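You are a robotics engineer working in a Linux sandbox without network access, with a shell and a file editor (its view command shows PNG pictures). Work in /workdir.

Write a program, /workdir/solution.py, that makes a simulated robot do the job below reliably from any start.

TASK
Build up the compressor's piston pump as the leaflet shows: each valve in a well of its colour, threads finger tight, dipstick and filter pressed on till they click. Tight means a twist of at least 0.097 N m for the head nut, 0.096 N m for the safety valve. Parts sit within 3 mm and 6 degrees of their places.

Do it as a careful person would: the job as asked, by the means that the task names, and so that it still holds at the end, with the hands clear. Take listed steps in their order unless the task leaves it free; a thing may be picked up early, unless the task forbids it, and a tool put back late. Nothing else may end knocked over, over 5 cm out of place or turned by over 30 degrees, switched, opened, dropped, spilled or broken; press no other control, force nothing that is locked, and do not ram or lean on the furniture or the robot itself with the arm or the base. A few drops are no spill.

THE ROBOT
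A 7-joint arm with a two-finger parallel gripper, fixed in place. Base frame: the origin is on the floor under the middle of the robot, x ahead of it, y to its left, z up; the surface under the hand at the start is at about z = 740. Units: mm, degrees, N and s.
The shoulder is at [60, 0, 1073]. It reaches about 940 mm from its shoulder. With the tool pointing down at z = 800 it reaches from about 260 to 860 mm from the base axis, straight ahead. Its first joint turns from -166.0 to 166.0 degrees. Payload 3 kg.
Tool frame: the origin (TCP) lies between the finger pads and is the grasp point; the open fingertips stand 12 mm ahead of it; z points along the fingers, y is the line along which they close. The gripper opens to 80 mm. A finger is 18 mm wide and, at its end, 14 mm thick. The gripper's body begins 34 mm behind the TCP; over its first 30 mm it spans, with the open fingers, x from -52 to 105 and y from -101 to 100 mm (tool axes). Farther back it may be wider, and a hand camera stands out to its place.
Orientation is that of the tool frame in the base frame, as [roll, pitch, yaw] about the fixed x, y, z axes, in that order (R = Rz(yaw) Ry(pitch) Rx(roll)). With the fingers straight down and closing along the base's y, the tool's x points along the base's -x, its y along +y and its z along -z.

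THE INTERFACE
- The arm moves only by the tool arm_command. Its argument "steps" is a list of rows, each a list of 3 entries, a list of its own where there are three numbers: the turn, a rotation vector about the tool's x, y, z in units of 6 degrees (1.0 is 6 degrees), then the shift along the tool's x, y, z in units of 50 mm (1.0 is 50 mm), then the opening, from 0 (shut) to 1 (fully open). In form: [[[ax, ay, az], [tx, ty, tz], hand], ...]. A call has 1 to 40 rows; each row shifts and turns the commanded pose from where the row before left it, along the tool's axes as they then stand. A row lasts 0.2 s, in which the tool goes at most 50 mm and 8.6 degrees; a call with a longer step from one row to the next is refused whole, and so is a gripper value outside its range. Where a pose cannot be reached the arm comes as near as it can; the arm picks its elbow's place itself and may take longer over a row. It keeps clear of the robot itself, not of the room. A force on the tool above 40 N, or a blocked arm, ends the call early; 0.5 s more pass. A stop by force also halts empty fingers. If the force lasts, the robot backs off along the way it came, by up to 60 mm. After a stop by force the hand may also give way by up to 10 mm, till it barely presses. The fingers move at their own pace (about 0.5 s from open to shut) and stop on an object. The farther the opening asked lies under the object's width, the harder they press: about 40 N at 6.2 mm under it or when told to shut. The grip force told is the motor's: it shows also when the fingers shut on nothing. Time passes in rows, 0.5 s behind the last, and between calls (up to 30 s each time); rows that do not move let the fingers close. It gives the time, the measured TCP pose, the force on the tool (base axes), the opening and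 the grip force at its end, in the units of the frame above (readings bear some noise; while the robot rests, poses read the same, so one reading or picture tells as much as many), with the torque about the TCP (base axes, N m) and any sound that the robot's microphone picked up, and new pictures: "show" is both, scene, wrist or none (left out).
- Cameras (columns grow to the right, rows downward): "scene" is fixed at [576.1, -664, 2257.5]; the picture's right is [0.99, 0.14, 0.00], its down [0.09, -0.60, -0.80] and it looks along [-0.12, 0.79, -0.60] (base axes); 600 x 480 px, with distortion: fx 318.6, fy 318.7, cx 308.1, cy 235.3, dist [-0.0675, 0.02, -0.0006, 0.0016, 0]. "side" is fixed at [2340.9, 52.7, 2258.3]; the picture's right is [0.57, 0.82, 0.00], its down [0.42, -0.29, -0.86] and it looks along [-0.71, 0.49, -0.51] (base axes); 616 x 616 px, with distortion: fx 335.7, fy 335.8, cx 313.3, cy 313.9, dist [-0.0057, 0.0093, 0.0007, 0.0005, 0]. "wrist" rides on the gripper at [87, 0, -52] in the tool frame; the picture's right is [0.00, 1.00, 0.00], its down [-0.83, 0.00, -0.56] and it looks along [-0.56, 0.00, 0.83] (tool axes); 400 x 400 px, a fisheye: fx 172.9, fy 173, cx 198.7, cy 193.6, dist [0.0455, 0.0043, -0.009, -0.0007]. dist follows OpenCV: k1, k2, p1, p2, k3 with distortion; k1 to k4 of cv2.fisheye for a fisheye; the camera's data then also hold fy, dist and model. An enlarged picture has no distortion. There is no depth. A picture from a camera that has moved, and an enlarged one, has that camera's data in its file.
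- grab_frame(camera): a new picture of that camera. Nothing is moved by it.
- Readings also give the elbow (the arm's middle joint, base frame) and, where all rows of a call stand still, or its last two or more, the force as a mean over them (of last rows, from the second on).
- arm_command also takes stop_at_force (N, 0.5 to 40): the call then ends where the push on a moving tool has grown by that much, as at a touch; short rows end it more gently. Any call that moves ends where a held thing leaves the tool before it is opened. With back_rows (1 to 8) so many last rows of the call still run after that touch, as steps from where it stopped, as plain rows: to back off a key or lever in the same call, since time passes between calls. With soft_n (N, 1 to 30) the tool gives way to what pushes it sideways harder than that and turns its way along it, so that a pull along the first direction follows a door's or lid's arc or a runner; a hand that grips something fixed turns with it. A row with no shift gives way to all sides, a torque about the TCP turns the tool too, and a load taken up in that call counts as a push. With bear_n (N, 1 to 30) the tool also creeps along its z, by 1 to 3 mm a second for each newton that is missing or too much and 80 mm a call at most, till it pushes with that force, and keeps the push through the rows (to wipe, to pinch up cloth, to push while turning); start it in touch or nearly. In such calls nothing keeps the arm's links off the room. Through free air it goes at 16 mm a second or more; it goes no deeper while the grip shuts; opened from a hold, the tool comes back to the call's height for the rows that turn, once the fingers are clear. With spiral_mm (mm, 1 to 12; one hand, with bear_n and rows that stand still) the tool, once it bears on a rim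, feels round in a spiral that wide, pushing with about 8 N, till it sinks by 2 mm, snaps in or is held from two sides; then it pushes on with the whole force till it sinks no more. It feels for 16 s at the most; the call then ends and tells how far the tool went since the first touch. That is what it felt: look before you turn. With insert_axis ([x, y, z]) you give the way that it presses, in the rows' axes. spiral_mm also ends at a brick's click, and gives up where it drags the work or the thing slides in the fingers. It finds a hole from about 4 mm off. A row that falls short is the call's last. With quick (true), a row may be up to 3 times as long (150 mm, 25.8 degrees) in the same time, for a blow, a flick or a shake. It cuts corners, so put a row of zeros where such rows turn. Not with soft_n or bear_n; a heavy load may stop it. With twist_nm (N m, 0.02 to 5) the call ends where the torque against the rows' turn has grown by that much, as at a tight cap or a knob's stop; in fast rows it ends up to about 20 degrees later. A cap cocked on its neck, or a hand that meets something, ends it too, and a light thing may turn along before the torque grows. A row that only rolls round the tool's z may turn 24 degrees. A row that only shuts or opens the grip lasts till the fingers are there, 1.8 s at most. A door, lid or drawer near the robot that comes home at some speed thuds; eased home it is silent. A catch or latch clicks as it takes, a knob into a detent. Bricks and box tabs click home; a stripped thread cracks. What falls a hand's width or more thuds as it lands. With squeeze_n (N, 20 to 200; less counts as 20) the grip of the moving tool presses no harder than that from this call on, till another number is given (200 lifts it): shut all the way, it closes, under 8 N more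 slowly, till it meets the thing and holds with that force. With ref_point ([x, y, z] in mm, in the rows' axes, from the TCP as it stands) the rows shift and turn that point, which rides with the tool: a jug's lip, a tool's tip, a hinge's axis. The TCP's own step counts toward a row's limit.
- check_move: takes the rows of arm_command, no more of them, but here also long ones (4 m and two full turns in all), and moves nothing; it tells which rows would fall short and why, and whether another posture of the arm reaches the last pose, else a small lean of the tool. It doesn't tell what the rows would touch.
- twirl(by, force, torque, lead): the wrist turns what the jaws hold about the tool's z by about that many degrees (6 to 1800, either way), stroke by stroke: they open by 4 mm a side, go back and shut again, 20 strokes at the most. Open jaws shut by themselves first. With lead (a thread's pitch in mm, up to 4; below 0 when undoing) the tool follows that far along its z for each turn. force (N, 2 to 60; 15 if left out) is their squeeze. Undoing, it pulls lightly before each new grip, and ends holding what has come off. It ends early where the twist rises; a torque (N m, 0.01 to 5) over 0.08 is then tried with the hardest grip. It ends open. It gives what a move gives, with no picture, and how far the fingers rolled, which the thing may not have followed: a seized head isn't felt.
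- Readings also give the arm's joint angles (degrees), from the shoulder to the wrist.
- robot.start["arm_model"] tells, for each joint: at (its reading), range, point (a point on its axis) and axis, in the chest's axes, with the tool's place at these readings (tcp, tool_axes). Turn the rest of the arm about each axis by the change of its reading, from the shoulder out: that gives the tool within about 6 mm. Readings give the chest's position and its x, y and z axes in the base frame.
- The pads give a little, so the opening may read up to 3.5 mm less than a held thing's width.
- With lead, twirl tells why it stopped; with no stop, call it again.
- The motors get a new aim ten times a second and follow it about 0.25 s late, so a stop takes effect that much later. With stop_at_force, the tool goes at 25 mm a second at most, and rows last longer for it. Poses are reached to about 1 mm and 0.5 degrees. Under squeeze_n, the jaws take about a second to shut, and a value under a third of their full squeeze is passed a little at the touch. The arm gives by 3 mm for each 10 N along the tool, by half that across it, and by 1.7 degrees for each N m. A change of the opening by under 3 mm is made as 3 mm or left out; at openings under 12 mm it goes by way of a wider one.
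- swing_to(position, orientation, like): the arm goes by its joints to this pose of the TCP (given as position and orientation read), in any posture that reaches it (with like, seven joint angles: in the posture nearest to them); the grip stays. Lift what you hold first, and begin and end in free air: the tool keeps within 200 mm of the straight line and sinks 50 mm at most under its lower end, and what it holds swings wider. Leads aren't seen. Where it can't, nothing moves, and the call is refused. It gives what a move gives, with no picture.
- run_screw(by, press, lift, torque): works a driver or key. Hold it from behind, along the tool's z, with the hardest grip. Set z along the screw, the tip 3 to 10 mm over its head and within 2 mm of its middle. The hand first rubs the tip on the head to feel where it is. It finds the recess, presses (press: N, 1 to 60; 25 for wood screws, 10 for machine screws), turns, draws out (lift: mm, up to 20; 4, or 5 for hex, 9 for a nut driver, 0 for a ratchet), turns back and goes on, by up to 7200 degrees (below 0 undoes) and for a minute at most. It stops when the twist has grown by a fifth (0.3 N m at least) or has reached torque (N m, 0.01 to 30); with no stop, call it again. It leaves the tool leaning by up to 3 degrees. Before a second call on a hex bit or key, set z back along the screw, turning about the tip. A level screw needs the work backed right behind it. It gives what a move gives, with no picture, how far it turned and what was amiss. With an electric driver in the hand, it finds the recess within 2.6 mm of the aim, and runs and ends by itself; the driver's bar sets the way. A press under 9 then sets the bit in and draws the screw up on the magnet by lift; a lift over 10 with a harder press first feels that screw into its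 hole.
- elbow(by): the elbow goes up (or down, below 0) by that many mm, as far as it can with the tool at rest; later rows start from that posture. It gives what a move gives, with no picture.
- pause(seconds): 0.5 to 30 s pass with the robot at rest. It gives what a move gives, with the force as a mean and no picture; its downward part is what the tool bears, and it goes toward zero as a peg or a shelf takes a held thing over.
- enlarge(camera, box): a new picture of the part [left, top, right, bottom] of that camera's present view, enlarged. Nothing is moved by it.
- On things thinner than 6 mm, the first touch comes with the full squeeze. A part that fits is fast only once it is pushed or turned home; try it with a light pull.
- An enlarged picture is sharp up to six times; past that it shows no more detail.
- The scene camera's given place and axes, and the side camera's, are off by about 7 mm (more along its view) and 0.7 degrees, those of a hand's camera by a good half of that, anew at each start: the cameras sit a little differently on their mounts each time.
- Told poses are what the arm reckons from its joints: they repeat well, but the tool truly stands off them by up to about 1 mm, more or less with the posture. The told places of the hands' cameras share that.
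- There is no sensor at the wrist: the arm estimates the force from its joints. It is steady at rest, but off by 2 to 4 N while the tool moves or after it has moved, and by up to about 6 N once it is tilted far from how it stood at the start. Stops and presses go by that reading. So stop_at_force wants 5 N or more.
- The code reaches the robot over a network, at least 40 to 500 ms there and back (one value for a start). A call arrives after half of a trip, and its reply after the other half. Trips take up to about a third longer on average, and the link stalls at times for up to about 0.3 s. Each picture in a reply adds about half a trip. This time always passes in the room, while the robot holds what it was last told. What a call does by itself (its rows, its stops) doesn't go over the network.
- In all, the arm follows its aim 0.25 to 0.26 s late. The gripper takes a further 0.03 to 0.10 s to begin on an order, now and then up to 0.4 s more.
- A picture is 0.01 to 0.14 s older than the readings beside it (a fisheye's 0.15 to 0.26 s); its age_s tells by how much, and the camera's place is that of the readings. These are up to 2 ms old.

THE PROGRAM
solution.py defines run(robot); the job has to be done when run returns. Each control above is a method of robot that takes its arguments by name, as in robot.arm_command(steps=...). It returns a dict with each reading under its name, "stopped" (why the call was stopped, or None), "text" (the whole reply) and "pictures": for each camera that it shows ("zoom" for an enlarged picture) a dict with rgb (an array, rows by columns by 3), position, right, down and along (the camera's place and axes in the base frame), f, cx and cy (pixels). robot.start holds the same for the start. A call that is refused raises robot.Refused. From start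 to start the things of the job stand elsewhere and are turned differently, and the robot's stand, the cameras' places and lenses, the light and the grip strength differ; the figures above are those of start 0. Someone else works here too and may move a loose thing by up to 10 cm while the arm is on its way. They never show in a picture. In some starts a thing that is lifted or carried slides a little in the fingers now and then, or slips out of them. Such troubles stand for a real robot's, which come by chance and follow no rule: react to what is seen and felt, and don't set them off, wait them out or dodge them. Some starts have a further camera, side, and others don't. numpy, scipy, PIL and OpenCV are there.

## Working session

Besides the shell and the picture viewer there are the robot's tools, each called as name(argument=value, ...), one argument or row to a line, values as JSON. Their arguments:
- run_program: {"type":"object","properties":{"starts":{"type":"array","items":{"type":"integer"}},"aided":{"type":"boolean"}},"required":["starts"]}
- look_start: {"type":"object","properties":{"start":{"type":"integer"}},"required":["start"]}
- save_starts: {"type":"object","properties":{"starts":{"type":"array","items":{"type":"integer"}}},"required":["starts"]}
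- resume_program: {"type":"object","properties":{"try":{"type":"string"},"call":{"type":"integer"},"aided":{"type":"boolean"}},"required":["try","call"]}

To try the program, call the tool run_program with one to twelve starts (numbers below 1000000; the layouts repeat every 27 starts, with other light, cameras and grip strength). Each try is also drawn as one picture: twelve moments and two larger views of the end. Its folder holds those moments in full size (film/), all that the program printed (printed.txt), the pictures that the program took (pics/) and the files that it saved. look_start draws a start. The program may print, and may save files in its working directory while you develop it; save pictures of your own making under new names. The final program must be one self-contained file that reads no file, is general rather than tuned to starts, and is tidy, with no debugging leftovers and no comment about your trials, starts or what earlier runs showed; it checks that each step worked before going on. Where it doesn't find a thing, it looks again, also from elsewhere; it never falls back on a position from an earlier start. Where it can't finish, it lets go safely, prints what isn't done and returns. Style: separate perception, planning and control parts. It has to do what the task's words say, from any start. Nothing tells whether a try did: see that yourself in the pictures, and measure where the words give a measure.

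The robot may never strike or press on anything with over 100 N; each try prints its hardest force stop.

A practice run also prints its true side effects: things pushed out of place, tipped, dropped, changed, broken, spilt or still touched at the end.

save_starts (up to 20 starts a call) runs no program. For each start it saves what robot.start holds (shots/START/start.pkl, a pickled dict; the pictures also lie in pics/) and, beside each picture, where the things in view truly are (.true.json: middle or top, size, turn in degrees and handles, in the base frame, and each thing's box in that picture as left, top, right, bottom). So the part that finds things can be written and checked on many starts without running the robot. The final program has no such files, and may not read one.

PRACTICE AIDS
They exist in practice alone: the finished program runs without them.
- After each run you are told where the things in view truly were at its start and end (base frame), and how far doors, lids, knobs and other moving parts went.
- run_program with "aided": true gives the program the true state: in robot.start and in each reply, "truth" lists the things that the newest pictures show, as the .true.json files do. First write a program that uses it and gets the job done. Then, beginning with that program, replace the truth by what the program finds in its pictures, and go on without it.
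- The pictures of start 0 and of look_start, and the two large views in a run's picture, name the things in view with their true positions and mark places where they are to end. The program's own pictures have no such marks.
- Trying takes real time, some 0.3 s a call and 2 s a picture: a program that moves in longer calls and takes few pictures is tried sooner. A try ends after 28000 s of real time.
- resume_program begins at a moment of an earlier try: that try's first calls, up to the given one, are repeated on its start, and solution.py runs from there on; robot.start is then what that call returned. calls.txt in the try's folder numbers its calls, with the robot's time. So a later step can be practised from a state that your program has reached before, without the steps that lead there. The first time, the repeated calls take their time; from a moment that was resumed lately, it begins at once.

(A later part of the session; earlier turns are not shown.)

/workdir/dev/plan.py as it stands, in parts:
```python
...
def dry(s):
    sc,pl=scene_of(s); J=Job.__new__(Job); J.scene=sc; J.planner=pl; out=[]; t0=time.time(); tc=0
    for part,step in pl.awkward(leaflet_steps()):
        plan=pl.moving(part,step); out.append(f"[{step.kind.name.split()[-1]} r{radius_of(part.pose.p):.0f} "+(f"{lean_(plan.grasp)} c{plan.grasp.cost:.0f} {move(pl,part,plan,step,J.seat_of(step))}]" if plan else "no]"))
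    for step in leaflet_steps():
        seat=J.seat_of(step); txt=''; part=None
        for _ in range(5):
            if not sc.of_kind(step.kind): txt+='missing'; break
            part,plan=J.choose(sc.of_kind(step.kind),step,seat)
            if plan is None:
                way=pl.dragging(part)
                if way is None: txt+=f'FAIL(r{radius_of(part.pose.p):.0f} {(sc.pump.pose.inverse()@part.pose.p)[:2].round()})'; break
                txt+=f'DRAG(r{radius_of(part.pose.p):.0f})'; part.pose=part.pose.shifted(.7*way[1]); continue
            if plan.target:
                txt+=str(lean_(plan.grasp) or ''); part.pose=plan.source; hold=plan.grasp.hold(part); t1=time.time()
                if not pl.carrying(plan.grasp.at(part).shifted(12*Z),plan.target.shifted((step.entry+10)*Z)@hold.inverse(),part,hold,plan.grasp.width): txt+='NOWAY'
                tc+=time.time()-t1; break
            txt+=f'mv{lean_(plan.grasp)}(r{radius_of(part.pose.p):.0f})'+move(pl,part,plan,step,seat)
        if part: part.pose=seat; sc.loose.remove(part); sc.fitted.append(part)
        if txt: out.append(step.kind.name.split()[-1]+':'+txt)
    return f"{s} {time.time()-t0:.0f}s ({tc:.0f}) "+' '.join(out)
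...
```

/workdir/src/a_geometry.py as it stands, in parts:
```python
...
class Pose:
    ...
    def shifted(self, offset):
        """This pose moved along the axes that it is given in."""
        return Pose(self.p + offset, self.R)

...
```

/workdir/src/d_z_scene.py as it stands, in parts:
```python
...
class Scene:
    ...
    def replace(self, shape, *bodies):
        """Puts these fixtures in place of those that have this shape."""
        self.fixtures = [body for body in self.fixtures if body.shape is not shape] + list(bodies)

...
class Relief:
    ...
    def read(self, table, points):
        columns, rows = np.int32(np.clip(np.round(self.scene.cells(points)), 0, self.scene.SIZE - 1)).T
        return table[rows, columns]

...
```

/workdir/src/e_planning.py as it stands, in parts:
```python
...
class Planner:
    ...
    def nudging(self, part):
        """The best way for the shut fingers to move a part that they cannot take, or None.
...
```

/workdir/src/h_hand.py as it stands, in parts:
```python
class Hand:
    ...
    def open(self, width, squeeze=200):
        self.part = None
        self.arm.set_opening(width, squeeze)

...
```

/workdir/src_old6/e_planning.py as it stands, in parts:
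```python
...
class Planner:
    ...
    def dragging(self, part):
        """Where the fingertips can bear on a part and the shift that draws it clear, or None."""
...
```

```bash
cd /workdir && cat src/h_hand.py; cat src/g_scout.py
```

```text
class Hand:
    """Takes parts, and lays, presses or screws them into their seats."""

    TRIES = [(0, 0), (0, 0), (0.7, 0), (-0.7, 0), (0, 0.7), (0, -0.7)]
    PITCH = 1.25
    HARDEST_PUSH = 32.0
    FINGER_TIGHT = 45.0  # the squeeze with which threads are turned

    def __init__(self, arm, eye, scene, planner):
        self.arm, self.eye, self.scene, self.planner = arm, eye, scene, planner
        self.part = self.grasp = self.held = None
        self.goal = None  # the pose that the hand has last gone for

    def take(self, part, plan, squeeze):
        """Looks at a part from close by, grips it and lifts it."""
        arm, grasp = self.arm, plan.grasp
        part.pose, self.grasp = plan.source, grasp
        self.goal = grasp.at(part)
        arm.rise()
        arm.opening_aim = min(grasp.opening, FULL_OPENING)
        arm.travel(self.goal.shifted(48 * Z))
        picture = self.eye.look(part.corners(), 12)
        pose, agreement = part.measure([picture], 4, 6, self.scene.bodies(part))
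        if agreement < 0.42:
            raise Missing("it is not where it was")
        part.pose = pose
        tool = grasp.at(part)
        if part.check_ends([picture]) or self.planner.rate(tool, grasp.opening, part, least=0.3) is None:
            raise Trouble("it has to be taken another way")
        self.reach_for(offset(tool, 0.7 * arm.lag(picture.tool)))
        arm.set_opening(0, squeeze)
        self.part, self.held = part, grasp.hold(part)
        if not arm.holds(grasp.width):
            raise Missing("the fingers did not get it")
        self.scene.replace(UNSEEN)
        arm.move(arm.aim.shifted(12 * Z), step=6)
        self.look_at_held(1.0)

    def reach_for(self, aim):
        """Brings the open fingers down round a part, and notes what they meet on the way."""
        arm = self.arm
        is_thin = self.grasp.floor == 0  # the fingertips then feel their way to what it lies on
        if arm.follow([aim.shifted(35 * Z), aim.shifted(3 * is_thin * Z)], step=4, rest=2, stop_at_force=10):
            if arm.pose.p[2] > aim.p[2] + 2.5:
                tips = arm.pose @ dots([0], np.array([-1, 1]) * (arm.opening / 2 + 7), FINGERTIP)
                self.scene.fixtures += [Body(UNSEEN, Pose(tip)) for tip in tips]
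                raise Lost("something is in the way of the fingers")
        elif is_thin:
            arm.follow([aim.shifted(-5 * Z)], step=0.5, rest=1, stop_at_force=6)
            arm.follow([arm.aim.shifted(-1.2 * Z)], rest=1)

    def carry(self, target):
        """Takes the held part, at a moderate pace, to somewhere over a pose."""
        goal = target @ self.held.inverse()
        way = self.planner.carrying(self.arm.aim, goal, self.part, self.held, self.grasp.width)
        if way is None:
            self.arm.travel(goal.shifted(45 * Z))
        else:
            self.arm.move(*way[1:], step=20, degrees=8.5)

    def look_at_held(self, reach):
        """Measures how the part sits between the fingers. Returns the tool's pose."""
        part, others = self.part, self.scene.bodies(self.part)
        if not self.arm.holds(self.grasp.width):
            raise Lost("it slipped out of the fingers")
        picture = self.eye.look(Body(part.shape, self.arm.pose @ self.held).corners(), 8)
        turns = (0, 30) if part.kind.period == 60 else (0,)
        guesses = [Body(part.shape, picture.tool @ self.held @ Pose.level((0, 0, 0), spin)) for spin in turns]
        for reach in (reach, 2.5, 5):
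            spread = np.array([min(3 * reach, 10), 0.5, min(5 * reach, 14), 1, 5 * reach, 1])
            pose, agreement = max((locate(guess, [picture], spread, others, picture.tool) for guess in guesses),
                                  key=lambda fit: fit[1])
            if agreement > 0.5:
                self.held = picture.tool.inverse() @ pose
                return picture.tool
        raise Trouble("it cannot be made out between the fingers")

    def look_at_host(self):
        """How far the pump's top layer shows to be off its known place, with the arm as it stands."""
        host = [self.scene.pump, *[part for part in self.scene.fitted if part.kind.period == 360]][-1]
        top = self.scene.pump.pose @ dots((-66, 66), (-28, 28), host.pose.p[2] - self.scene.pump.pose.p[2] + 20)
        picture = self.eye.look(top, 4)
        others = [*self.scene.bodies(self.part), Body(self.part.shape, picture.tool @ self.held)]
        others.remove(host)
        pose, agreement = refine(host, [picture], (1, 1, 1, 0, 0, 0.5), others)
        tag('host', off=pose.p - host.pose.p, agreement=agreement)
        return (pose.p - host.pose.p) * (1, 1, 0) * (agreement > 0.6 and apart(pose.p, host.pose.p) < 2.5)

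    def line_up(self, target, entry):
        """Brings the held part just over its entry. Returns the aim that takes it to the target."""
        lags = []
        for height, reach in ((10, 1.0), (4, 0.4)):
            aim = offset(target @ self.held.inverse(), np.mean(lags or [np.zeros(6)], axis=0))
            self.arm.follow([aim.shifted((entry + height) * Z)], step=5, rest=2, stop_at_force=12)
            lags.append(self.arm.lag(self.look_at_held(reach)))
        return offset(target @ self.held.inverse(), np.mean(lags, axis=0))

    def height_over(self, target):
        return (self.arm.pose @ self.held).p[2] - target.p[2]

    def insert(self, step, target):
        """Lowers the held part into its seat, and tries again a little aside where it catches."""
        arm, entry, rest = self.arm, step.entry, step.rest
        self.goal = target.shifted(rest * Z) @ self.held.inverse()
        self.carry(target.shifted((entry + 10) * Z))
        if entry < 15:
            target = target.shifted(self.look_at_host())
        for x, y in self.TRIES:
            aim = self.line_up(target.shifted((x, y, 0)), entry)
            if not self.planner.rate(target.shifted(rest * Z) @ self.held.inverse(), self.grasp.width, self.part, -1.5):
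                raise Trouble("it has slid too far in the fingers")
            arm.sounds = ""
            if not arm.follow([aim.shifted(max(rest, entry - 4) * Z)], step=1, rest=1, stop_at_force=8):
                arm.follow([aim.shifted(rest * Z)], step=2.5 if entry > 20 else 1, rest=2,
                           stop_at_force=14 if step.finish == "press" else 8)
            self.look_at_held(0.6)
            if self.height_over(target) < rest + step.sinks and apart((arm.pose @ self.held).p, target.p) < 2.5:
                return
            arm.move(arm.aim.shifted((entry + 30 - self.height_over(target)) * Z), step=8)
        raise Trouble("it does not go into its seat")

    def open(self, width, squeeze=200):
        self.part = None
        self.arm.set_opening(width, squeeze)

    def let_go(self, gap):
        self.open(self.grasp.width + 2 * gap)
        self.arm.move(self.arm.aim.shifted(55 * Z), step=12)

    def set_down(self, target):
        """Brings the held part to a pose on the bench, or just over it, and lets go."""
        tool = target @ self.held.inverse()
        self.carry(target)
        self.arm.follow([tool.shifted(6 * Z)], step=5, rest=1, stop_at_force=10)
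        self.arm.follow([tool], step=2, rest=2, stop_at_force=8)
        self.part.pose = target
        self.let_go(5.5)

    def nudge(self, nudge):
        """Moves a part along with the fingers together."""
        arm, self.goal = self.arm, nudge.tool
        arm.rise()
        self.open(2)
        arm.travel(nudge.tool.shifted(25 * Z))
        arm.follow([nudge.tool.shifted(-8 * nudge.bears * Z)], step=1.5, rest=1, stop_at_force=6)
        if nudge.bears:
            arm.follow([arm.aim.shifted(-3.5 * Z)], step=1, rest=1)
        arm.follow([arm.aim.shifted(nudge.shift)], step=3, rest=1, stop_at_force=25 if nudge.bears else 14)
        self.scene.replace(UNSEEN)
        arm.move(arm.aim.shifted(3 * Z - 3 * unit(nudge.shift)), arm.aim.shifted(30 * Z), step=10)

    def press(self, target):
        """Pushes the held part down ever harder till it clicks."""
        arm, start = self.arm, self.arm.aim
        for depth in np.arange(1.5, 26, 1.5):
            if arm.has_heard_a_click or arm.force[2] > self.HARDEST_PUSH:
                break
            if arm.follow([start.shifted(-depth * Z)]):
                break
        arm.follow([Pose(np.r_[start.p[:2], arm.pose.p[2]], start.R)], step=5, rest=2)
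        tag('press', clicked=arm.has_heard_a_click, depth=depth)
        if not arm.has_heard_a_click:
            self.look_at_held(1.0)
            if self.height_over(target) > 0.8:
                raise Trouble("it does not click home")

    def screw(self, step, target, height):
        """Turns a part down its thread from this height, stroke by stroke, and then tightens it."""
        arm, wide = self.arm, step.fitting[0].width + 2 * step.gap
        first, span = self.planner.stroke(step, target) or (None, 0)
        if first is None:
            raise OutOfReach("there is no room to turn it")
        is_poised = self.part is not None and arm.aim.angle_to(first) < 6
        lag = arm.lag(arm.pose) * (1, 1, 0, 1, 1, 0) * is_poised

        def at(angle, turned):
            lift = max(0.0, height - SCREW_LIFT - self.PITCH * turned / 360)
            return offset(first.nudged([0, 0, -lift, 0, 0, angle]), lag)

        if is_poised:
            pivot = Pose(target.p)
            arm.follow([pivot @ Pose.level(-0.4 * k * Z, -20 * k) @ pivot.inverse() @ arm.aim
                        for k in (1, 2, 3)], rest=1)
            self.open(wide, self.FINGER_TIGHT)
            arm.move(at(0, 0), degrees=ROLL)
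        else:
            if self.part:
                self.let_go(step.gap)
            arm.rise()
            self.open(wide, self.FINGER_TIGHT)
            arm.travel(at(0, 0).shifted(25 * Z))
            arm.follow([at(0, 0)], step=4, rest=2, stop_at_force=10)
        for turned in range(span, int(360 * step.turns * height / step.rest) + 1, span):
            arm.stroke(at(span, turned), span, wide)
        twists = [0.0]
        while min(twists[-2:]) < step.twist and len(twists) < 20:
            twists.append(self.tighten([at(angle, np.inf) for angle in range(0, 61, 15)], step))
            tag('tight', twist=twists[-1])
        arm.move(arm.aim.shifted(55 * Z), step=12)
        if min(twists[-2:]) < step.twist:
            raise Trouble("it does not get tight")

    def tighten(self, poses, step):
        """Rolls the shut fingers through these poses. Returns the twist that the hexagon bore, in N m.

        A hexagon that stays behind forces the jaws apart, and its corners then have a known lever.
        """
        arm, width, widths, grips = self.arm, step.fitting[0].width, [], []
        arm.opening_aim = 0
        for pose in poses:
            arm.follow([pose], degrees=ROLL, rest=2)
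            widths.append(arm.opening)
            grips.append(arm.reply["finger_force"])
        arm.set_opening(width + 2 * step.gap, self.FINGER_TIGHT)
        arm.move(poses[0], degrees=ROLL)
        lever = 0.7 * width / np.sqrt(3)
        return lever * min(grips[1:]) / 1000 if np.ptp(widths[1:]) > 0.06 * width else 0.0


class Scout:
    """Takes the hand camera where it has to look, and keeps the scene up to date."""

    WIDE = (99, 90, 299, 290)
    FINGERS = (105, 170, 295, 340)
    ROUND_THE_PUMP = [(-390, -110), (-390, 130), (-130, 150), (-130, -140),
                      (130, -140), (130, 150), (390, 130), (390, -110)]
    FARTHER_OUT = [(600, 0), (260, 0), (0, 120), (0, -120), (-260, 0), (-600, 0)]
    SURE, POSSIBLE = 0.45, 0.25  # how well a thing has to fit its pictures

    def __init__(self, arm, eye, scene, planner):
        self.arm, self.eye, self.scene, self.planner = arm, eye, scene, planner
        self.doubts = []  # things that were made out but poorly, each with how well it fitted
        self.misses = []  # things that were not there when the hand came for them

    def view(self, picture):
        return View(picture, self.scene.colour, self.scene.level)

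    def go_to(self, tool):
        """Takes the open hand to a pose. Returns whether it got there."""
        self.arm.rise()
        if self.arm.opening_aim < FULL_OPENING:
            self.arm.set_opening(FULL_OPENING)
        try:
            self.arm.travel(tool)
        except OutOfReach:
            return False
        return True

    def overlook(self, target, twist=0.0):
        """A wide picture of the bench round a point, or None where the arm cannot get one."""
        spot = polar_pose(bearing(target - SHOULDER), np.clip(radius_of(target), 400, 850), self.scene.level)
        tool = self.planner.viewpoint(spot.p, self.eye.mount, twist)
        return self.eye.zoom(self.WIDE) if tool and self.go_to(tool) else None

    def close_pictures(self, thing, margin):
        return [self.eye.look(thing.corners(), margin)
                for tool in self.planner.closeups(thing) if self.go_to(tool)]

    def find_pump(self):
        """Finds the pump, and with it the bench's height and how the camera sits on the hand."""
        middle = bearing(self.arm.pose.p - SHOULDER) / 2
        pictures = []
        for angle in sorted(range(-60, 121, 30), key=lambda angle: abs(angle - middle)):
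            target = polar_pose(angle, 550, 0).p
            for least in (0.4, 0.6):
                picture = self.overlook(target)
                if picture is None:
                    break
                if least < 0.5:
                    self.eye.mount = rough_mount(self.eye.zoom(self.FINGERS))[0]
                    picture.camera = picture.tool @ self.eye.mount
                pictures.append(picture)
                self.scene.colour = bench_colour(pictures)
                likeness, pose = best_of(self.view(picture).spot(PUMP_KIND.looks[0], self.scene.level))
                if pose is None or likeness < least:
                    break
                target = pose.p
            else:
                fits = [locate(Body(PUMP, guess), [picture], (12, 12, 3, 0, 0, 5), slack=2.5)
                        for guess in alike(pose, 180)]
                fits.sort(key=lambda fit: -fit[1])
                if any(self.measure_pump(pose) for pose, agreement in fits if agreement > 0.4):
                    return
        raise Trouble("the pump was not found")

    def measure_pump(self, pose):
        """Looks at the pump from four sides. Returns whether it is there and faces that way."""
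        fingers = [self.eye.look(self.arm.pose @ (dots((-9, 9), (40 * side, 54 * side), 3) + z * Z), 4)
                   for side in (1, -1) for z in [np.array([[-9], [9], [9], [-9]])]]
        outline = pose @ np.vstack([dots((-70, 70), (-30, 30), 0), dots((-70, 70), (-30, 30), 50), OIL_HOLE])
        pictures = [self.eye.look(outline)
                    for azimuth in bearing(pose.p - SHOULDER) + np.array([-50, 20, 90, 160])
                    if self.go_to(Pose(pose.p + 175 * Z + 35 * heading(azimuth), fingers_down(azimuth)))]
        if len(pictures) < 2:
            return False
        pose = locate(Body(PUMP, pose), pictures, (4, 4, 5, 0, 0, 2))[0]
        mount, pose, agreement = calibrate(self.eye.mount, pose, fingers, pictures)
        reversed_agreement = refine(Body(PUMP, alike(pose, 180)[1]), pictures, (1, 1, 1, 0, 0, 1))[1]
        tag('pumpag', ag=agreement[:len(pictures)].mean(), rev=reversed_agreement)
        if agreement[:len(pictures)].mean() < max(0.5, reversed_agreement):
            return False
        self.eye.mount, self.scene.level = mount, pose.p[2] - DECK_HEIGHT
        self.scene.pump = Body(PUMP, pose)
        self.scene.fixtures.append(self.scene.pump)
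        return True

    def is_new(self, thing, eye):
        """Whether a thing is lacking, and is not a known one seen again."""
        scene = self.scene
        return (scene.lacks(thing.kind) and not scene.knows(thing, eye)
                and not scene.covers(thing.middle[None] + 2.5 * Z, eye)[0])

    def looks_of(self, kind):
        return kind.looks if kind in self.scene.strayed or kind is LEAFLET_KIND else kind.looks[:1]

    def sightings(self, view, kinds, level):
        """What seems to show of these kinds at a level, the likeliest first."""
        scene, eye = self.scene, view.picture.camera.p

        def is_open(look, points):
            gaps = [body.distance(points * (1, 1, 0) + level * Z) for body in (scene.pump, *scene.fitted)]
            is_borne = level == scene.level or np.min(gaps, axis=0) < look.size / 2 + 5
            return is_borne & (apart(points, SHOULDER) < 1150) & ~scene.covers(points + 3 * Z, eye)
        found = [(likeness, Thing(kind.shape, pose, kind)) for kind in kinds for look in self.looks_of(kind)
                 for likeness, pose in view.spot(look, level, kind.count + 2, functools.partial(is_open, look))
                 if likeness > (0.55 if kind in scene.strayed else 0.72)]
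        return sorted(found, key=lambda pair: -pair[0])

    def examine(self, target, twist, levels):
        """Looks at these levels round a point for the things whose places are not known."""
        scene, picture = self.scene, self.overlook(target, twist)
        if picture is None:
            return
        view, eye, strays, tried = self.view(picture), picture.camera.p, [], []
        scene.map_bench(view)
        for level in levels:
            kinds = [kind for kind in BENCH_KINDS
                     if scene.lacks(kind) and (level == scene.level or kind in scene.strayed)]
            for likeness, thing in self.sightings(view, kinds, level):
                kind, middle = thing.kind, thing.middle
                if not self.is_new(thing, eye) or any(
                        other.kind is kind and np.linalg.norm(other.middle - middle) < 10 for other in tried):
                    continue
                if kind is LEAFLET_KIND:
                    behind = scene.pump.pose.inverse() @ thing.pose
                    if likeness > 0.87 and behind.p[1] > 100 and abs(behind.yaw) < 20:
                        scene.add(thing)
                    continue
                tried.append(thing)
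                zoom = self.view(self.eye.look(thing.corners(), 14))
                fit, thing = make_out(kind, self.looks_of(kind), [zoom], level, middle, scene)
                tag('confirm', kind=kind.name, wide=likeness, fit=fit, at=middle, level=level)
                if kind in scene.strayed and fit > 0.6 * self.POSSIBLE:
                    strays.append((fit, thing, level))
                else:
                    self.take_in(fit, thing, view)
        for fit, thing, level in sorted(strays, key=lambda stray: -stray[0])[:3]:
            if self.is_new(thing, eye):
                self.take_in(*self.study(fit, thing, level), view)

    def study(self, fit, thing, level):
        """Makes a thing out anew from close by, where the arm can get there."""
        kind, pictures = thing.kind, self.close_pictures(thing, 30)
        if pictures:
            views = [self.view(picture) for picture in pictures]
            fit, thing = make_out(kind, kind.looks, views, level, thing.middle, self.scene)
            if thing:
                thing.check_ends(pictures)
        return fit, thing

    def take_in(self, fit, thing, view):
        """Adds a thing that shows in a view to the scene or to the doubts, as well as it fits."""
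        if thing is None:
            return
        fit -= 0.1 * sum(miss.kind is thing.kind and np.linalg.norm(miss.middle - thing.middle) < 5
                         for miss in self.misses)
        if fit > self.SURE:
            self.accept(thing, view)
        elif fit > self.POSSIBLE:
            self.doubts.append((fit, thing, view))

    def accept(self, thing, view):
        scene = self.scene
        scene.add(thing)
        if thing.kind is SAFETY_KIND and thing.pose.tilt < 10 and abs(thing.bottom - scene.level - 31) < 8:
            scene.replace(BLOCK, block_under(thing, view, scene.level))

    def search(self, kinds, near=None, levels=()):
        """Looks till nothing of these kinds lacks: near a point, at these levels on the pump, and all over.

        What is still lacking then is taken to be the likeliest of the things that were in doubt.
        """
        scene, self.doubts = self.scene, []
        bench, pump = [scene.level], scene.pump.pose
        spots = [pump @ (x, y, 0) for x, y in self.ROUND_THE_PUMP]
        looks = []
        if near is not None:
            spots.sort(key=lambda spot: apart(spot, near))
            looks = [(near, twist, bench) for twist in (0, 135)]
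            place = 0 if apart(near, pump.p) < 70 else 2
            looks[place:place] = [(pump.p, twist, levels) for twist in (0, 135)]
        looks += [(spot, 0, bench) for spot in spots + [pump @ (x, y, 0) for x, y in self.FARTHER_OUT]]
        looks += [(spot, 135, bench) for spot in spots]
        for look in looks:
            if any(map(scene.lacks, kinds)):
                self.examine(*look)
        for _, thing, view in sorted(self.doubts, key=lambda doubt: -doubt[0]):
            if self.is_new(thing, thing.middle + 3 * Z) and not scene.displaced_by(thing):
                self.accept(thing, view)

    def inspect(self, part, step, seat):
        """Measures where a part that was let go in its seat has come to sit. Returns whether it could."""
        picture = self.eye.look(part.corners(), 10)
        pose, agreement = locate(part, [picture], (1, 1, 4, 2, 2, step.spin), self.scene.bodies(part))
        tag('inspect', off=np.r_[(seat.inverse() @ pose).p, pose.tilt], agreement=agreement)
        return agreement > 0.5 and step.height_in(seat, pose) <= SEATED or self.look_round_seat(part, step)

    def look_round_seat(self, part, step):
        """Measures from two sides a part that is in its seat or caught over it. Returns whether it could."""
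        pictures, others = self.close_pictures(part, 16), self.scene.bodies(part)
        guesses = [(0, 2), *[(height, 15) for height in np.arange(3, step.entry + 3, 8)]]
        fits = [locate(Body(part.shape, part.pose.shifted(height * Z)), pictures,
                       (2, 2, 6, tilt, tilt, step.spin), others) for height, tilt in guesses]
        agreement, pose = best_of((agreement, pose) for pose, agreement in fits
                                  if agreement > 0.5 and pose.p[2] > part.pose.p[2] - 3)
        tag('inspect', off=np.r_[(part.pose.inverse() @ (pose or part.pose)).p, (pose or part.pose).tilt], agreement=agreement or 0)
        if pose:
            part.pose = pose
            part.check_ends(pictures)
        return pose is not None
```

```bash
cd /workdir && python - <<'E'
import re
s=open('dev/plan.py').read()
s=s.replace("way=pl.dragging(part)","way=pl.nudging(part)").replace("part.pose=part.pose.shifted(.7*way[1])","part.pose=part.pose.shifted(.7*way.shift)")
open('dev/plan.py','w').write(s)
E
cat dev/lib.py | head -40; cd dev; time timeout 570 python plan.py 0 1 2 3 4 5 6 7 8 9 10 11 12 13 2>&1 | tail -30
```

```text
"offline helpers: the program's code plus old logs as Pictures"
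import sys,glob,pickle
sys.path.insert(0,'/workdir/dev')
import tools
from tools import loadrun,mont,R_of
import numpy as np
np.set_printoptions(precision=2,suppress=True,linewidth=200)
tag=lambda *a,**k:None
for f in sorted(glob.glob('/workdir/src/*.py')): exec(compile(open(f).read(),f,'exec'))
_th=np.arctan2(.5626,.8267)
NOM=Pose([86.45,0,-52.7],np.array([[0,1,0],[-np.cos(_th),0,-np.sin(_th)],[-np.sin(_th),0,np.cos(_th)]]).T)
def told(p):
    R=np.array([p['right'],p['down'],p['along']]).T; u,_,v=np.linalg.svd(R); return Pose(p['position'],u@v)
def old(p,mount=NOM,opening=None,nom=NOM):
    q=Picture(p,told(p)@nom.inverse(),mount,p.get('opening',80) if opening is None else opening); q.tag=p.get('tag'); return q
def show(pic,bodies=(),k=2,others=(),col=(255,0,255)):
    im=cv2.resize(pic.rgb,None,fx=k,fy=k,interpolation=cv2.INTER_CUBIC)
    for b in bodies:
        s=Sight(pic,b,[o for o in list(bodies)+list(others) if o is not b])
        for u,v in pic.project(b.pose@s.edges[:,:3]):
            cv2.circle(im,(int(round((u+.5)*k-.5)),int(round((v+.5)*k-.5))),1,col,-1)
    return im
def rect(pic,pose,w,h,res):
    xs=(np.arange(int(w/res))+.5)*res-w/2; ys=h/2-(np.arange(int(h/res))+.5)*res
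    a,b=np.meshgrid(xs,ys); uv=pic.project(pose@np.stack([a,b,0*a],-1)).astype(np.float32)
    return cv2.remap(pic.rgb,uv[...,0],uv[...,1],cv2.INTER_CUBIC)
def fitshape(build,x0,pose,pics,spread=(9,9,0,0,0,0),others=(),fixed=(),reaches=(1.5,1,.7,.5,.5,.4),sag=.4):
    "build(**params)->Shape; fits params, pose and a small shift of each picture"
    names=[k for k in x0 if k not in fixed]; x={k:v+(0 if k in fixed else .00137*(i+1)**1.3) for i,(k,v) in enumerate(x0.items())}; free=np.flatnonzero(spread)
    sags=np.zeros((len(pics),3)); nf=len(free); nn=len(names)
    for reach in reaches:
        sh=build(**x); J=[];E=[]
        for n,p in enumerate(pics):
            ps=pose.shifted(sags[n])
            eye=ps.inverse()@p.camera.p; all_=sh.edges_from(eye); mask=p.shows(ps@all_[:,:3],[Body(sh,ps),*others])
            S=Sight(p,Body(sh,ps),others); pl=p.camera.inverse()@ps
            if len(S.edges)<5: continue
            S.search(pl,reach); e=S.errors(pl); cols=np.zeros((len(e),nf+nn+sags.size))
            for c,i in enumerate(free): cols[:,c]=(S.errors(pl.nudged(np.eye(6)[i]*1e-3))-e)/1e-3
            for i in range(3): cols[:,nf+nn+3*n+i]=(S.errors(p.camera.inverse()@ps.shifted(np.eye(3)[i]*1e-3))-e)/1e-3
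0 32s (12) [nut r667 6 c0 t0] dipstick:95
1 59s (10) [valve r832 12 c1 t0] [nut r671 6 c2 t0] [nut r478 18 c6 t0] dipstick:85
2 33s (10) [valve r802 6 c2 t0] dipstick:95 plate:12 head:12
3 31s (12) [valve r818 6 c1 t0] dipstick:90
4 49s (14) [nut r843 18 c2 t0] [nut r570 18 c2 t0] dipstick:90
5 32s (10) [valve r822 12 c0 t0] dipstick:95
multiprocessing.pool.RemoteTraceback: 
"""
Traceback (most recent call last):
  File "/workdir/dev/plan.py", line 20, in dry
    sc,pl=scene_of(s); J=Job.__new__(Job); J.scene=sc; J.planner=pl; out=[]; t0=time.time(); tc=0
          ~~~~~~~~^^^
  File "/workdir/dev/plan.py", line 5, in scene_of
    d=SC[s]; sc=Scene(); sc.pump=Body(PUMP,Pose(*d['pump'])); sc.fixtures.append(sc.pump); sc.level=sc.pump.pose.p[2]-DECK_HEIGHT
      ~~^^^
KeyError: 6
"""

The above exception was the direct cause of the following exception:

Traceback (most recent call last):
  File "/workdir/dev/plan.py", line 42, in <module>
    for r in Pool(2).imap(dry,[int(a) for a in sys.argv[1:]] or sorted(SC)): print(r,flush=True)
             ~~~~~~~~~~~~^^^^^^^^^^^^^^^^^^^^^^^^^^^^^^^^^^^^^^^^^^^^^^^^^^
KeyError: 6
real	2m3.764s
user	4m2.134s
sys	0m0.646s
```

```bash
cd /workdir/dev && time timeout 575 python plan.py $(python -c "
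import pickle;print(*[k for k in sorted(pickle.load(open('scenes2.pkl','rb'))) if k>5])") 2>&1 | tail -30
```

```text
7 27s (10) [base r610 6 c0 t0] dipstick:90
8 34s (9) [dipstick r603 126 c5 t94] [nut r676 24 c0 t0] dipstick:95
9 59s (10) [dipstick r542 126 c5 t94] [plate r711 0 c5 t0] dipstick:90
10 35s (13) [base r673 6 c0 t0] dipstick:95 valve:7
11 25s (10) dipstick:90
12 60s (9) [valve r513 18 c3 t0] [base r668 6 c0 t0] dipstick:90
13 117s (19) [dipstick r557 126 c5 t94] [plate r808 6 c6 t0] [nut r827 6 c14 t0] [nut r564 12 c0 t0] [element r807 6 c2 t0] dipstick:85
14 163s (12) [plate r872 no] [valve r234 24 c0 t0NOWAY] [valve r238 24 c0 t0] dipstick:95 plate:DRAG(r872)12
15 30s (11) dipstick:90
real	5m10.024s
user	9m4.488s
sys	0m0.768s
```

```bash
cd /workdir && cat dev/xf.py; cat dev/wrapper.py; cat dev/bench.py; cat dev/sc.py dev/nu.py
```

```text
# ---- dev experiment: parts are let go at random points of the carry ----
_XP=0.55; _XSEED=2; _xs=dict(rng=None,step=None,n0=0,done=False)
def _true_of(kind,near):
    T=[t for t in getattr(TAP,'last_truth',None) or [] if t['name'].split()[-1]==kind.name.split()[-1]]
    return min(T,key=lambda t:np.linalg.norm(t['centre']-near),default=None)
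_carry=Hand.carry
def _xcarry(s,target):
    rng=_xs['rng']
    if _xs['done'] or target.p[2]<800 or rng.random()>_XP:
        _xs['done']|=target.p[2]>=800; return _carry(s,target)
    _xs['done']=True; arm=s.arm
    way=s.planner.carrying(arm.aim,target@s.held.inverse(),s.part,s.held,s.grasp.width)
    if way is None: return _carry(s,target)
    rows=rows_through(arm.aim,way[1:],0,20,8.5); k=int(len(rows)*rng.random()**1.2); rows=rows[:k+3]
    for row in rows[k:]: row[2]=min(80,s.grasp.width+7)/80
    arm.send(rows); arm.aim=arm.pose; diag('INJECT',s.part.kind.name,'row',k,'height %.0f'%(arm.pose.p[2]-740))
    raise Lost('injected')
Hand.carry=_xcarry
_persist=Job.persist
def _xpersist(s,step,action):
    if _xs['rng'] is None: _xs['rng']=np.random.default_rng([_XSEED,int(abs(s.scene.pump.pose.p[0])*1000)])
    _xs.update(n0=TAP.n,done=False)
    def limited(step):
        if TAP.n-_xs['n0']>420: raise Unfinished('too many calls')
        return action(step)
    _persist(s,step,limited); diag('STEP',step.kind.name,TAP.n-_xs['n0'],'calls')
Job.persist=_xpersist
_ti=Scout.take_in
def _take_in(s,fit,thing,view):
    if thing is not None and thing.kind in s.scene.strayed: tag('studied',kind=thing.kind.name,fit=fit,pose=(thing.pose.p,thing.pose.R))
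    _ti(s,fit,thing,view)
Scout.take_in=_take_in


# ---------------- development wrapper (not part of the final program) ----------------
import pickle as _pickle, time as _time, traceback as _tb
np.set_printoptions(precision=2,suppress=True,linewidth=200)
class _Tap:
    def __init__(s, robot):
        s._r=robot; s.start=robot.start; s.Refused=robot.Refused; s.log=[]; s.n=0; s.truth={}; s.pics=[]; s.notes=[]
        s.log.append(dict(name='start',args={},reply=s._strip(robot.start)))
    def _strip(s,r):
        if r.get('truth') is not None: s.last_truth=r['truth']
        r=dict(r); r['pictures']={c:{k:v for k,v in p.items() if k!='rgb'} for c,p in r.get('pictures',{}).items()}; return r
    def __getattr__(s,name):
        f=getattr(s._r,name)
        def call(**kw):
            s.n+=1
            try: r=f(**kw)
            except s.Refused as e:
                s.log.append(dict(name=name,args=kw,refused=str(e))); raise
            s.log.append(dict(name=name,args=kw,reply=s._strip(r),real=_time.time())); return r
        return call
_zoom=Eye.zoom
def _tapped_zoom(self,box):
    p=_zoom(self,box); p.n=TAP.n
    TAP.log[-1]['pic']=dict(tool=(p.tool.p,p.tool.R),mount=(self.mount.p,self.mount.R),opening=self.arm.opening); return p
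Eye.zoom=_tapped_zoom
def tag(_t,**kw): TAP.log[-1].setdefault("tags",[]).append((_t,kw))
_run=run
TAP=None
def run(robot):
    global TAP
    TAP=_Tap(robot); t=_time.process_time()
    try: _run(TAP)
    finally:
        _pickle.dump(TAP.log,open('log.pkl','wb')); print('cpu %.0f s, %d calls'%(_time.process_time()-t,TAP.n))
_DIAG=open('diag.txt','w') if __name__!='offline' else None
def diag(*a):
    c=[e for e in TAP.log if 'clock' in e.get('reply',{})][-1]['reply']['clock']
    print(f'[{TAP.n} {c:.0f}s]',*a,file=_DIAG,flush=True)
_tag0=tag
def tag(_t,**kw):
    _tag0(_t,**kw)
    if _t in('press','inspect','tight','pumpag','host'): diag('   ',_t,*[f'{k}={np.round(np.float64(v),2)}' for k,v in kw.items()])
def _wrap(cls,name,after):
    f=getattr(cls,name)
    def g(self,*a,**k):
        t=_time.process_time()
        try: r=f(self,*a,**k)
        except Exception as e:
            if not getattr(e,'told',0): diag('   !!',name,repr(e)); e.told=1
            raise
        after(self,r,_time.process_time()-t,*a,**k); return r
    setattr(cls,name,g)
def _p6(p): return np.round(np.r_[p.p,turn_vector(p.R)],1)
_locate=locate
def locate(body,pictures,*a,**k):
    r=_locate(body,pictures,*a,**k); global _LAST; _LAST=r
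    TAP.log[pictures[-1].n].setdefault('fits',[]).append(([n for n,v in globals().items() if v is body.shape][:1],(body.pose.p,body.pose.R),(r[0].p,r[0].R),r[1])); return r
_wrap(Scout,'measure_pump',lambda s,r,t,*a:diag('pump',r,s.scene.pump and (s.scene.pump.pose.p,round(s.scene.pump.pose.yaw,1)),'mount',s.eye.mount.p))
_tag1=tag
def tag(_t,**kw):
    _tag1(_t,**kw)
    if _t=='confirm': diag('  seen' if kw['fit']>Scout.SURE else '  doubt',kw['kind'],'%.2f %.2f'%(kw['wide'],kw['fit']),kw['at'].round())
_wrap(Scout,'take_in',lambda s,r,t,fit,thing,view:thing and thing.kind in s.scene.strayed and diag('  stray',thing.kind.name,'%.2f'%fit,thing.middle.round(1),'tilt %.0f'%thing.pose.tilt,_truth(thing)))
def _truth(thing):
    T=[t for t in getattr(TAP,'last_truth',None) or [] if t['name'].split()[-1]==thing.kind.name.split()[-1]]
    t=min(T,key=lambda t:np.linalg.norm(t['centre']-thing.middle),default=None); return t and ('true',t['centre'],t['tilt'])
_wrap(Scout,'search',lambda s,r,t,*a,**k:(diag('searched; lacks',[k.name for k in BENCH_KINDS if s.scene.lacks(k)],'cpu %.0f'%t),_tag0('scene',things=[(o.kind.name,o.pose.p,o.pose.R) for o in s.scene.loose]+[('block2',o.pose.p,o.pose.R) for o in s.scene.fixtures if o.shape is BLOCK],pump=(s.scene.pump.pose.p,s.scene.pump.pose.R),bench=np.packbits(s.scene.bench))))
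def _lean(g): return round(float(Pose(axes=g.pose.R@fingers_down(0).T).tilt))
def _g(g): return 'lean %d'%_lean(g),g.pose.p,'w %d roll %d skew %d rake %d floor %.1f'%(g.width,g.roll,g.skew,g.rake,g.floor)
_wrap(Planner,'nudging',lambda s,r,t,part:diag('NUDGE',r and ('top' if r.bears else 'side',(r.tool.p-part.middle).round(),round(180-r.tool.tilt),r.shift.round()),'cpu %.0f'%t))
_wrap(Hand,'nudge',lambda s,r,t,*a:diag('    dragged',[(np.round(e['reply']['ft_force']).tolist(),(e['reply']['stopped'] or '')[:60]) for e in TAP.log[-4:-1] if 'reply' in e]))
_wrap(Job,'choose',lambda s,r,t,parts,step,seat:r[1] and diag(step.kind.name.upper(),'direct' if r[1].target else 'MOVE','r %.0f'%radius_of(r[0].pose.p),*_g(r[1].grasp),'cpu %.0f'%t))
_wrap(Hand,'take',lambda s,r,t,part,plan,sq:diag('    took ag %.2f'%_LAST[1],'off',(plan.source.inverse()@part.pose).p.round(1),'op',s.arm.opening))
_wrap(Hand,'look_at_held',lambda s,r,t,reach:(diag('      held',_p6(s.grasp.pose@s.held),'%.2f'%_LAST[1],'lag',s.arm.lag(r)[:3].round(1),'F',s.arm.force.round(),(s.arm.reply['stopped'] or '')[:12])))
_wrap(Hand,'insert',lambda s,r,t,step,target,*a:diag('    in at',_p6(target.inverse()@s.arm.pose@s.held)))
_wrap(Hand,'screw',lambda s,r,t,*a:diag('    screwed'))
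_wrap(Hand,'set_down',lambda s,r,t,target:diag('    set down',target.p.round(),'tilt %.0f'%target.tilt))
_wrap(Job,'run',lambda s,r,t,*a:diag('DONE'))
_wrap(Job,'fit',lambda *a:None)
_wrap(Job,'lose',lambda s,r,t:diag('   lost at',s.missed[1].round(),'pump frame',(s.scene.pump.pose.inverse()@s.missed[1]).round()))
_wrap(Planner,'moving',lambda s,r,t,part,*a:diag('moving',part.kind.name,'r %.0f'%radius_of(part.pose.p),*(_g(r.grasp) if r else [None]),'cpu %.0f'%t))
_wrap(Planner,'carrying',lambda s,r,t,start,goal,*a:diag('    way',r and (len(r),[int(p.p[2]-740) for p in r[::3]]),'cpu %.1f'%t))
_wrap(Hand,'carry',lambda s,r,t,*a:diag('    carried; q',s.arm.reply['joint angles']))
def _blk(s,r,t,thing,view):
    if thing.kind is SAFETY_KIND:
        b=[o for o in s.scene.fixtures if o.shape is BLOCK]; T=[t for t in getattr(TAP,'last_truth',None) or [] if t['name']=='drilled block']
        b and diag('  block',b[0].middle.round(),round(b[0].pose.yaw),T and (T[0]['centre'],T[0]['yaw']))
_wrap(Scout,'accept',_blk)
_wrap(Thing,'check_ends',lambda s,r,t,*a:r and diag('   turned over ->',round(s.pose.tilt),_truth(s)))
"random landing poses: can the planner get at them?"
from plan import *
from nu import solve
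from sc import why
rng=np.random.default_rng(int(sys.argv[1])); N=int(sys.argv[2])
keys=sorted(SC)
for it in range(N):
    s=keys[rng.integers(len(keys))]; sc,pl=scene_of(s); steps=leaflet_steps(); k=rng.integers(len(steps))
    ok=True
    for st in steps[:k]:
        P=sc.of_kind(st.kind)
        if not P: ok=False; break
        P[0].pose=sc.pump.pose@Pose(st.seat); sc.fitted.append(P[0]); sc.loose.remove(P[0])
    step=steps[k]; P=sc.of_kind(step.kind)
    if not ok or not P: continue
    part=P[0]; src=part.middle.copy(); seat=sc.pump.pose@Pose(step.seat)
    looks=step.kind.looks[1:] if step.kind in (SAFETY_KIND,*GASKET_KINDS) else step.kind.looks
    if step.kind is DIPSTICK_KIND: looks=looks[:1]
    for _ in range(200):
        look=looks[rng.integers(len(looks))]; u=rng.random()**.6
        c=src*(1-u)+seat.p*u+np.r_[rng.normal(size=2)*70,0]
        part.pose=Pose.level((c[0],c[1],sc.level),rng.uniform(0,360))@look.resting
        if sc.room(part.pose@part.shape.skin(4),1,part)>=0.3 and 350<radius_of(part.middle)<860: break
    else: continue
    t=time.time(); at0=(sc.pump.pose.inverse()@part.middle)[:2].round(); r0=radius_of(part.middle); pose0=(part.pose.p.copy(),part.pose.R.copy())
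    n,out=solve(sc,pl,part,step)
    print(n,s,k,step.kind.name,'tilt %.0f'%look.resting.tilt,at0,'r %.0f'%r0,'%.0fs'%(time.time()-t),'|',' ; '.join(out) if n else out[0][:12],flush=True)
    if n<0: pickle.dump((s,k,pose0),open(f'/workdir/dev/bad/{sys.argv[1]}_{it}.pkl','wb'))
"scene of a run at a call, with what is fitted"
from lib import *
import time
KN={k.name:k for k in BENCH_KINDS}
def at(r,n):
    log=pickle.load(open(rundir(r)+'/log.pkl','rb')); sc=Scene()
    d=[v for e in log[:n+1] for k,v in e.get('tags',[]) if k=='scene'][-1]
    sc.pump=Body(PUMP,Pose(*d['pump'])); sc.fixtures.append(sc.pump); sc.level=sc.pump.pose.p[2]-DECK_HEIGHT
    for m,p,R in d['things']:
        if m in KN: sc.add(Thing(KN[m].shape,Pose(p,R),KN[m]))
        elif m=='block2': sc.fixtures.append(Body(BLOCK,Pose(p,R)))
    sc.bench=np.unpackbits(d['bench']).reshape(1000,1000); steps=leaflet_steps()
    while sc.lacks(steps[0].kind):
        s=steps.pop(0); sc.fitted.append(Thing(s.kind.shape,sc.pump.pose@Pose(s.seat),s.kind))
    return sc,Planner(Kinematics(log[0]['reply']),sc),steps
def gs(g): return f'lean {Pose(axes=g.pose.R@fingers_down(0).T).tilt:.0f} {g.pose.p} w {g.width} roll {g.roll} skew {g.skew} rake {g.rake} floor {g.floor}'
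def why(pl,tool,opening,part,least=1.2):
    skin=hand_skin(opening); pts=tool@skin; sc=pl.scene
    if np.min(pts[:,2]-np.where(skin[:,2]>-7,-1,2.5))<sc.level: return 'floor'
    nm=lambda b:[n for n,v in globals().items() if v is b.shape][:1]
    for b in sc.bodies(part):
        d=b.distance(pts)
        if d.min()<least: return f'{nm(b)}@{skin[d.argmin()].round()}'
    a=pl.kinematics.posture(tool)
    if a is None: return 'reach'
    if pl.kinematics.ascent(tool) is None: return 'ascent'
    w=pl.kinematics.wrist_skin(a)
    for b in sc.bodies(part):
        if b.distance(w).min()<3: return f'wrist {nm(b)}'
    if sc.covers(tool.p[None],tool@CAMERA[0].pose.p,part)[0]: return 'sight'
    return 'ok'
def explain(pl,part,choices,top=12):
    import collections; C=collections.Counter(); W=pl.ways(part,choices)
    for cost,g,guises in W:
        for gu in guises:
            tool=g.at(gu); r=part.room(tool@hand_skin(g.opening),2)
            C['self' if r<0.5 else why(pl,tool,g.opening,part).split('@')[0]]+=1
    print(len(W),'ways',C.most_common(top))
def bad(f):
    import plan
    s,k,pose=pickle.load(open(f,'rb')); sc,pl=plan.scene_of(s); steps=leaflet_steps()
    for st in steps[:k]:
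        P=sc.of_kind(st.kind); P[0].pose=sc.pump.pose@Pose(st.seat); sc.fitted.append(P[0]); sc.loose.remove(P[0])
    part=sc.of_kind(steps[k].kind)[0]; part.pose=Pose(*pose); return sc,pl,part,steps[k]
from sc import *
def solve(sc,pl,part,step,most=6,verbose=True):
    seat=sc.pump.pose@Pose(step.seat); out=[]; pl.letdowns=[]
    for k in range(most):
        t=time.time(); plan=pl.fitting(part,step,seat) or pl.moving(part,step)
        if plan: out.append(('FIT ' if plan.target else 'MOVE ')+gs(plan.grasp)); return k,out
        t1=time.time(); n=pl.nudging(part)
        if n is None: out.append('NONE %.0fs'%(time.time()-t1)); return -1,out
        out.append(f"{'top' if n.bears else 'side'} lean {180-n.tool.tilt:.0f} at {(sc.pump.pose.R.T@(n.tool.p-part.middle)).round()} by {(sc.pump.pose.R.T@n.shift).round()} {t1-t:.0f}+{time.time()-t1:.0f}s")
        tip=n.tool@(0,0,12); d=unit(n.shift); pt=tip+d*((part.middle-tip)@d)*(not n.bears); pl.letdowns.append(n.tool)
        part.pose=slide(part,pt,n.shift*.85)[-1].pose
        if sc.pump.distance(part.corners()*(1,1,0)+(sc.level+1)*Z).min()>0: part.pose=part.pose.shifted((sc.level-part.bottom)*Z)
    return -2,out
if __name__=='__main__':
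  for r,n in (('043.26',848),('043.24',264),('043.13',245),('043.10',299),('043.3',118),('043.14',801),('043.14',824)):
    sc,pl,steps=at(r,n); step=steps[0]; part=sc.of_kind(step.kind)[0]
    print(r,step.kind.name,(sc.pump.pose.inverse()@part.middle).round(),*solve(sc,pl,part,step)[1],sep='\n    ')
```

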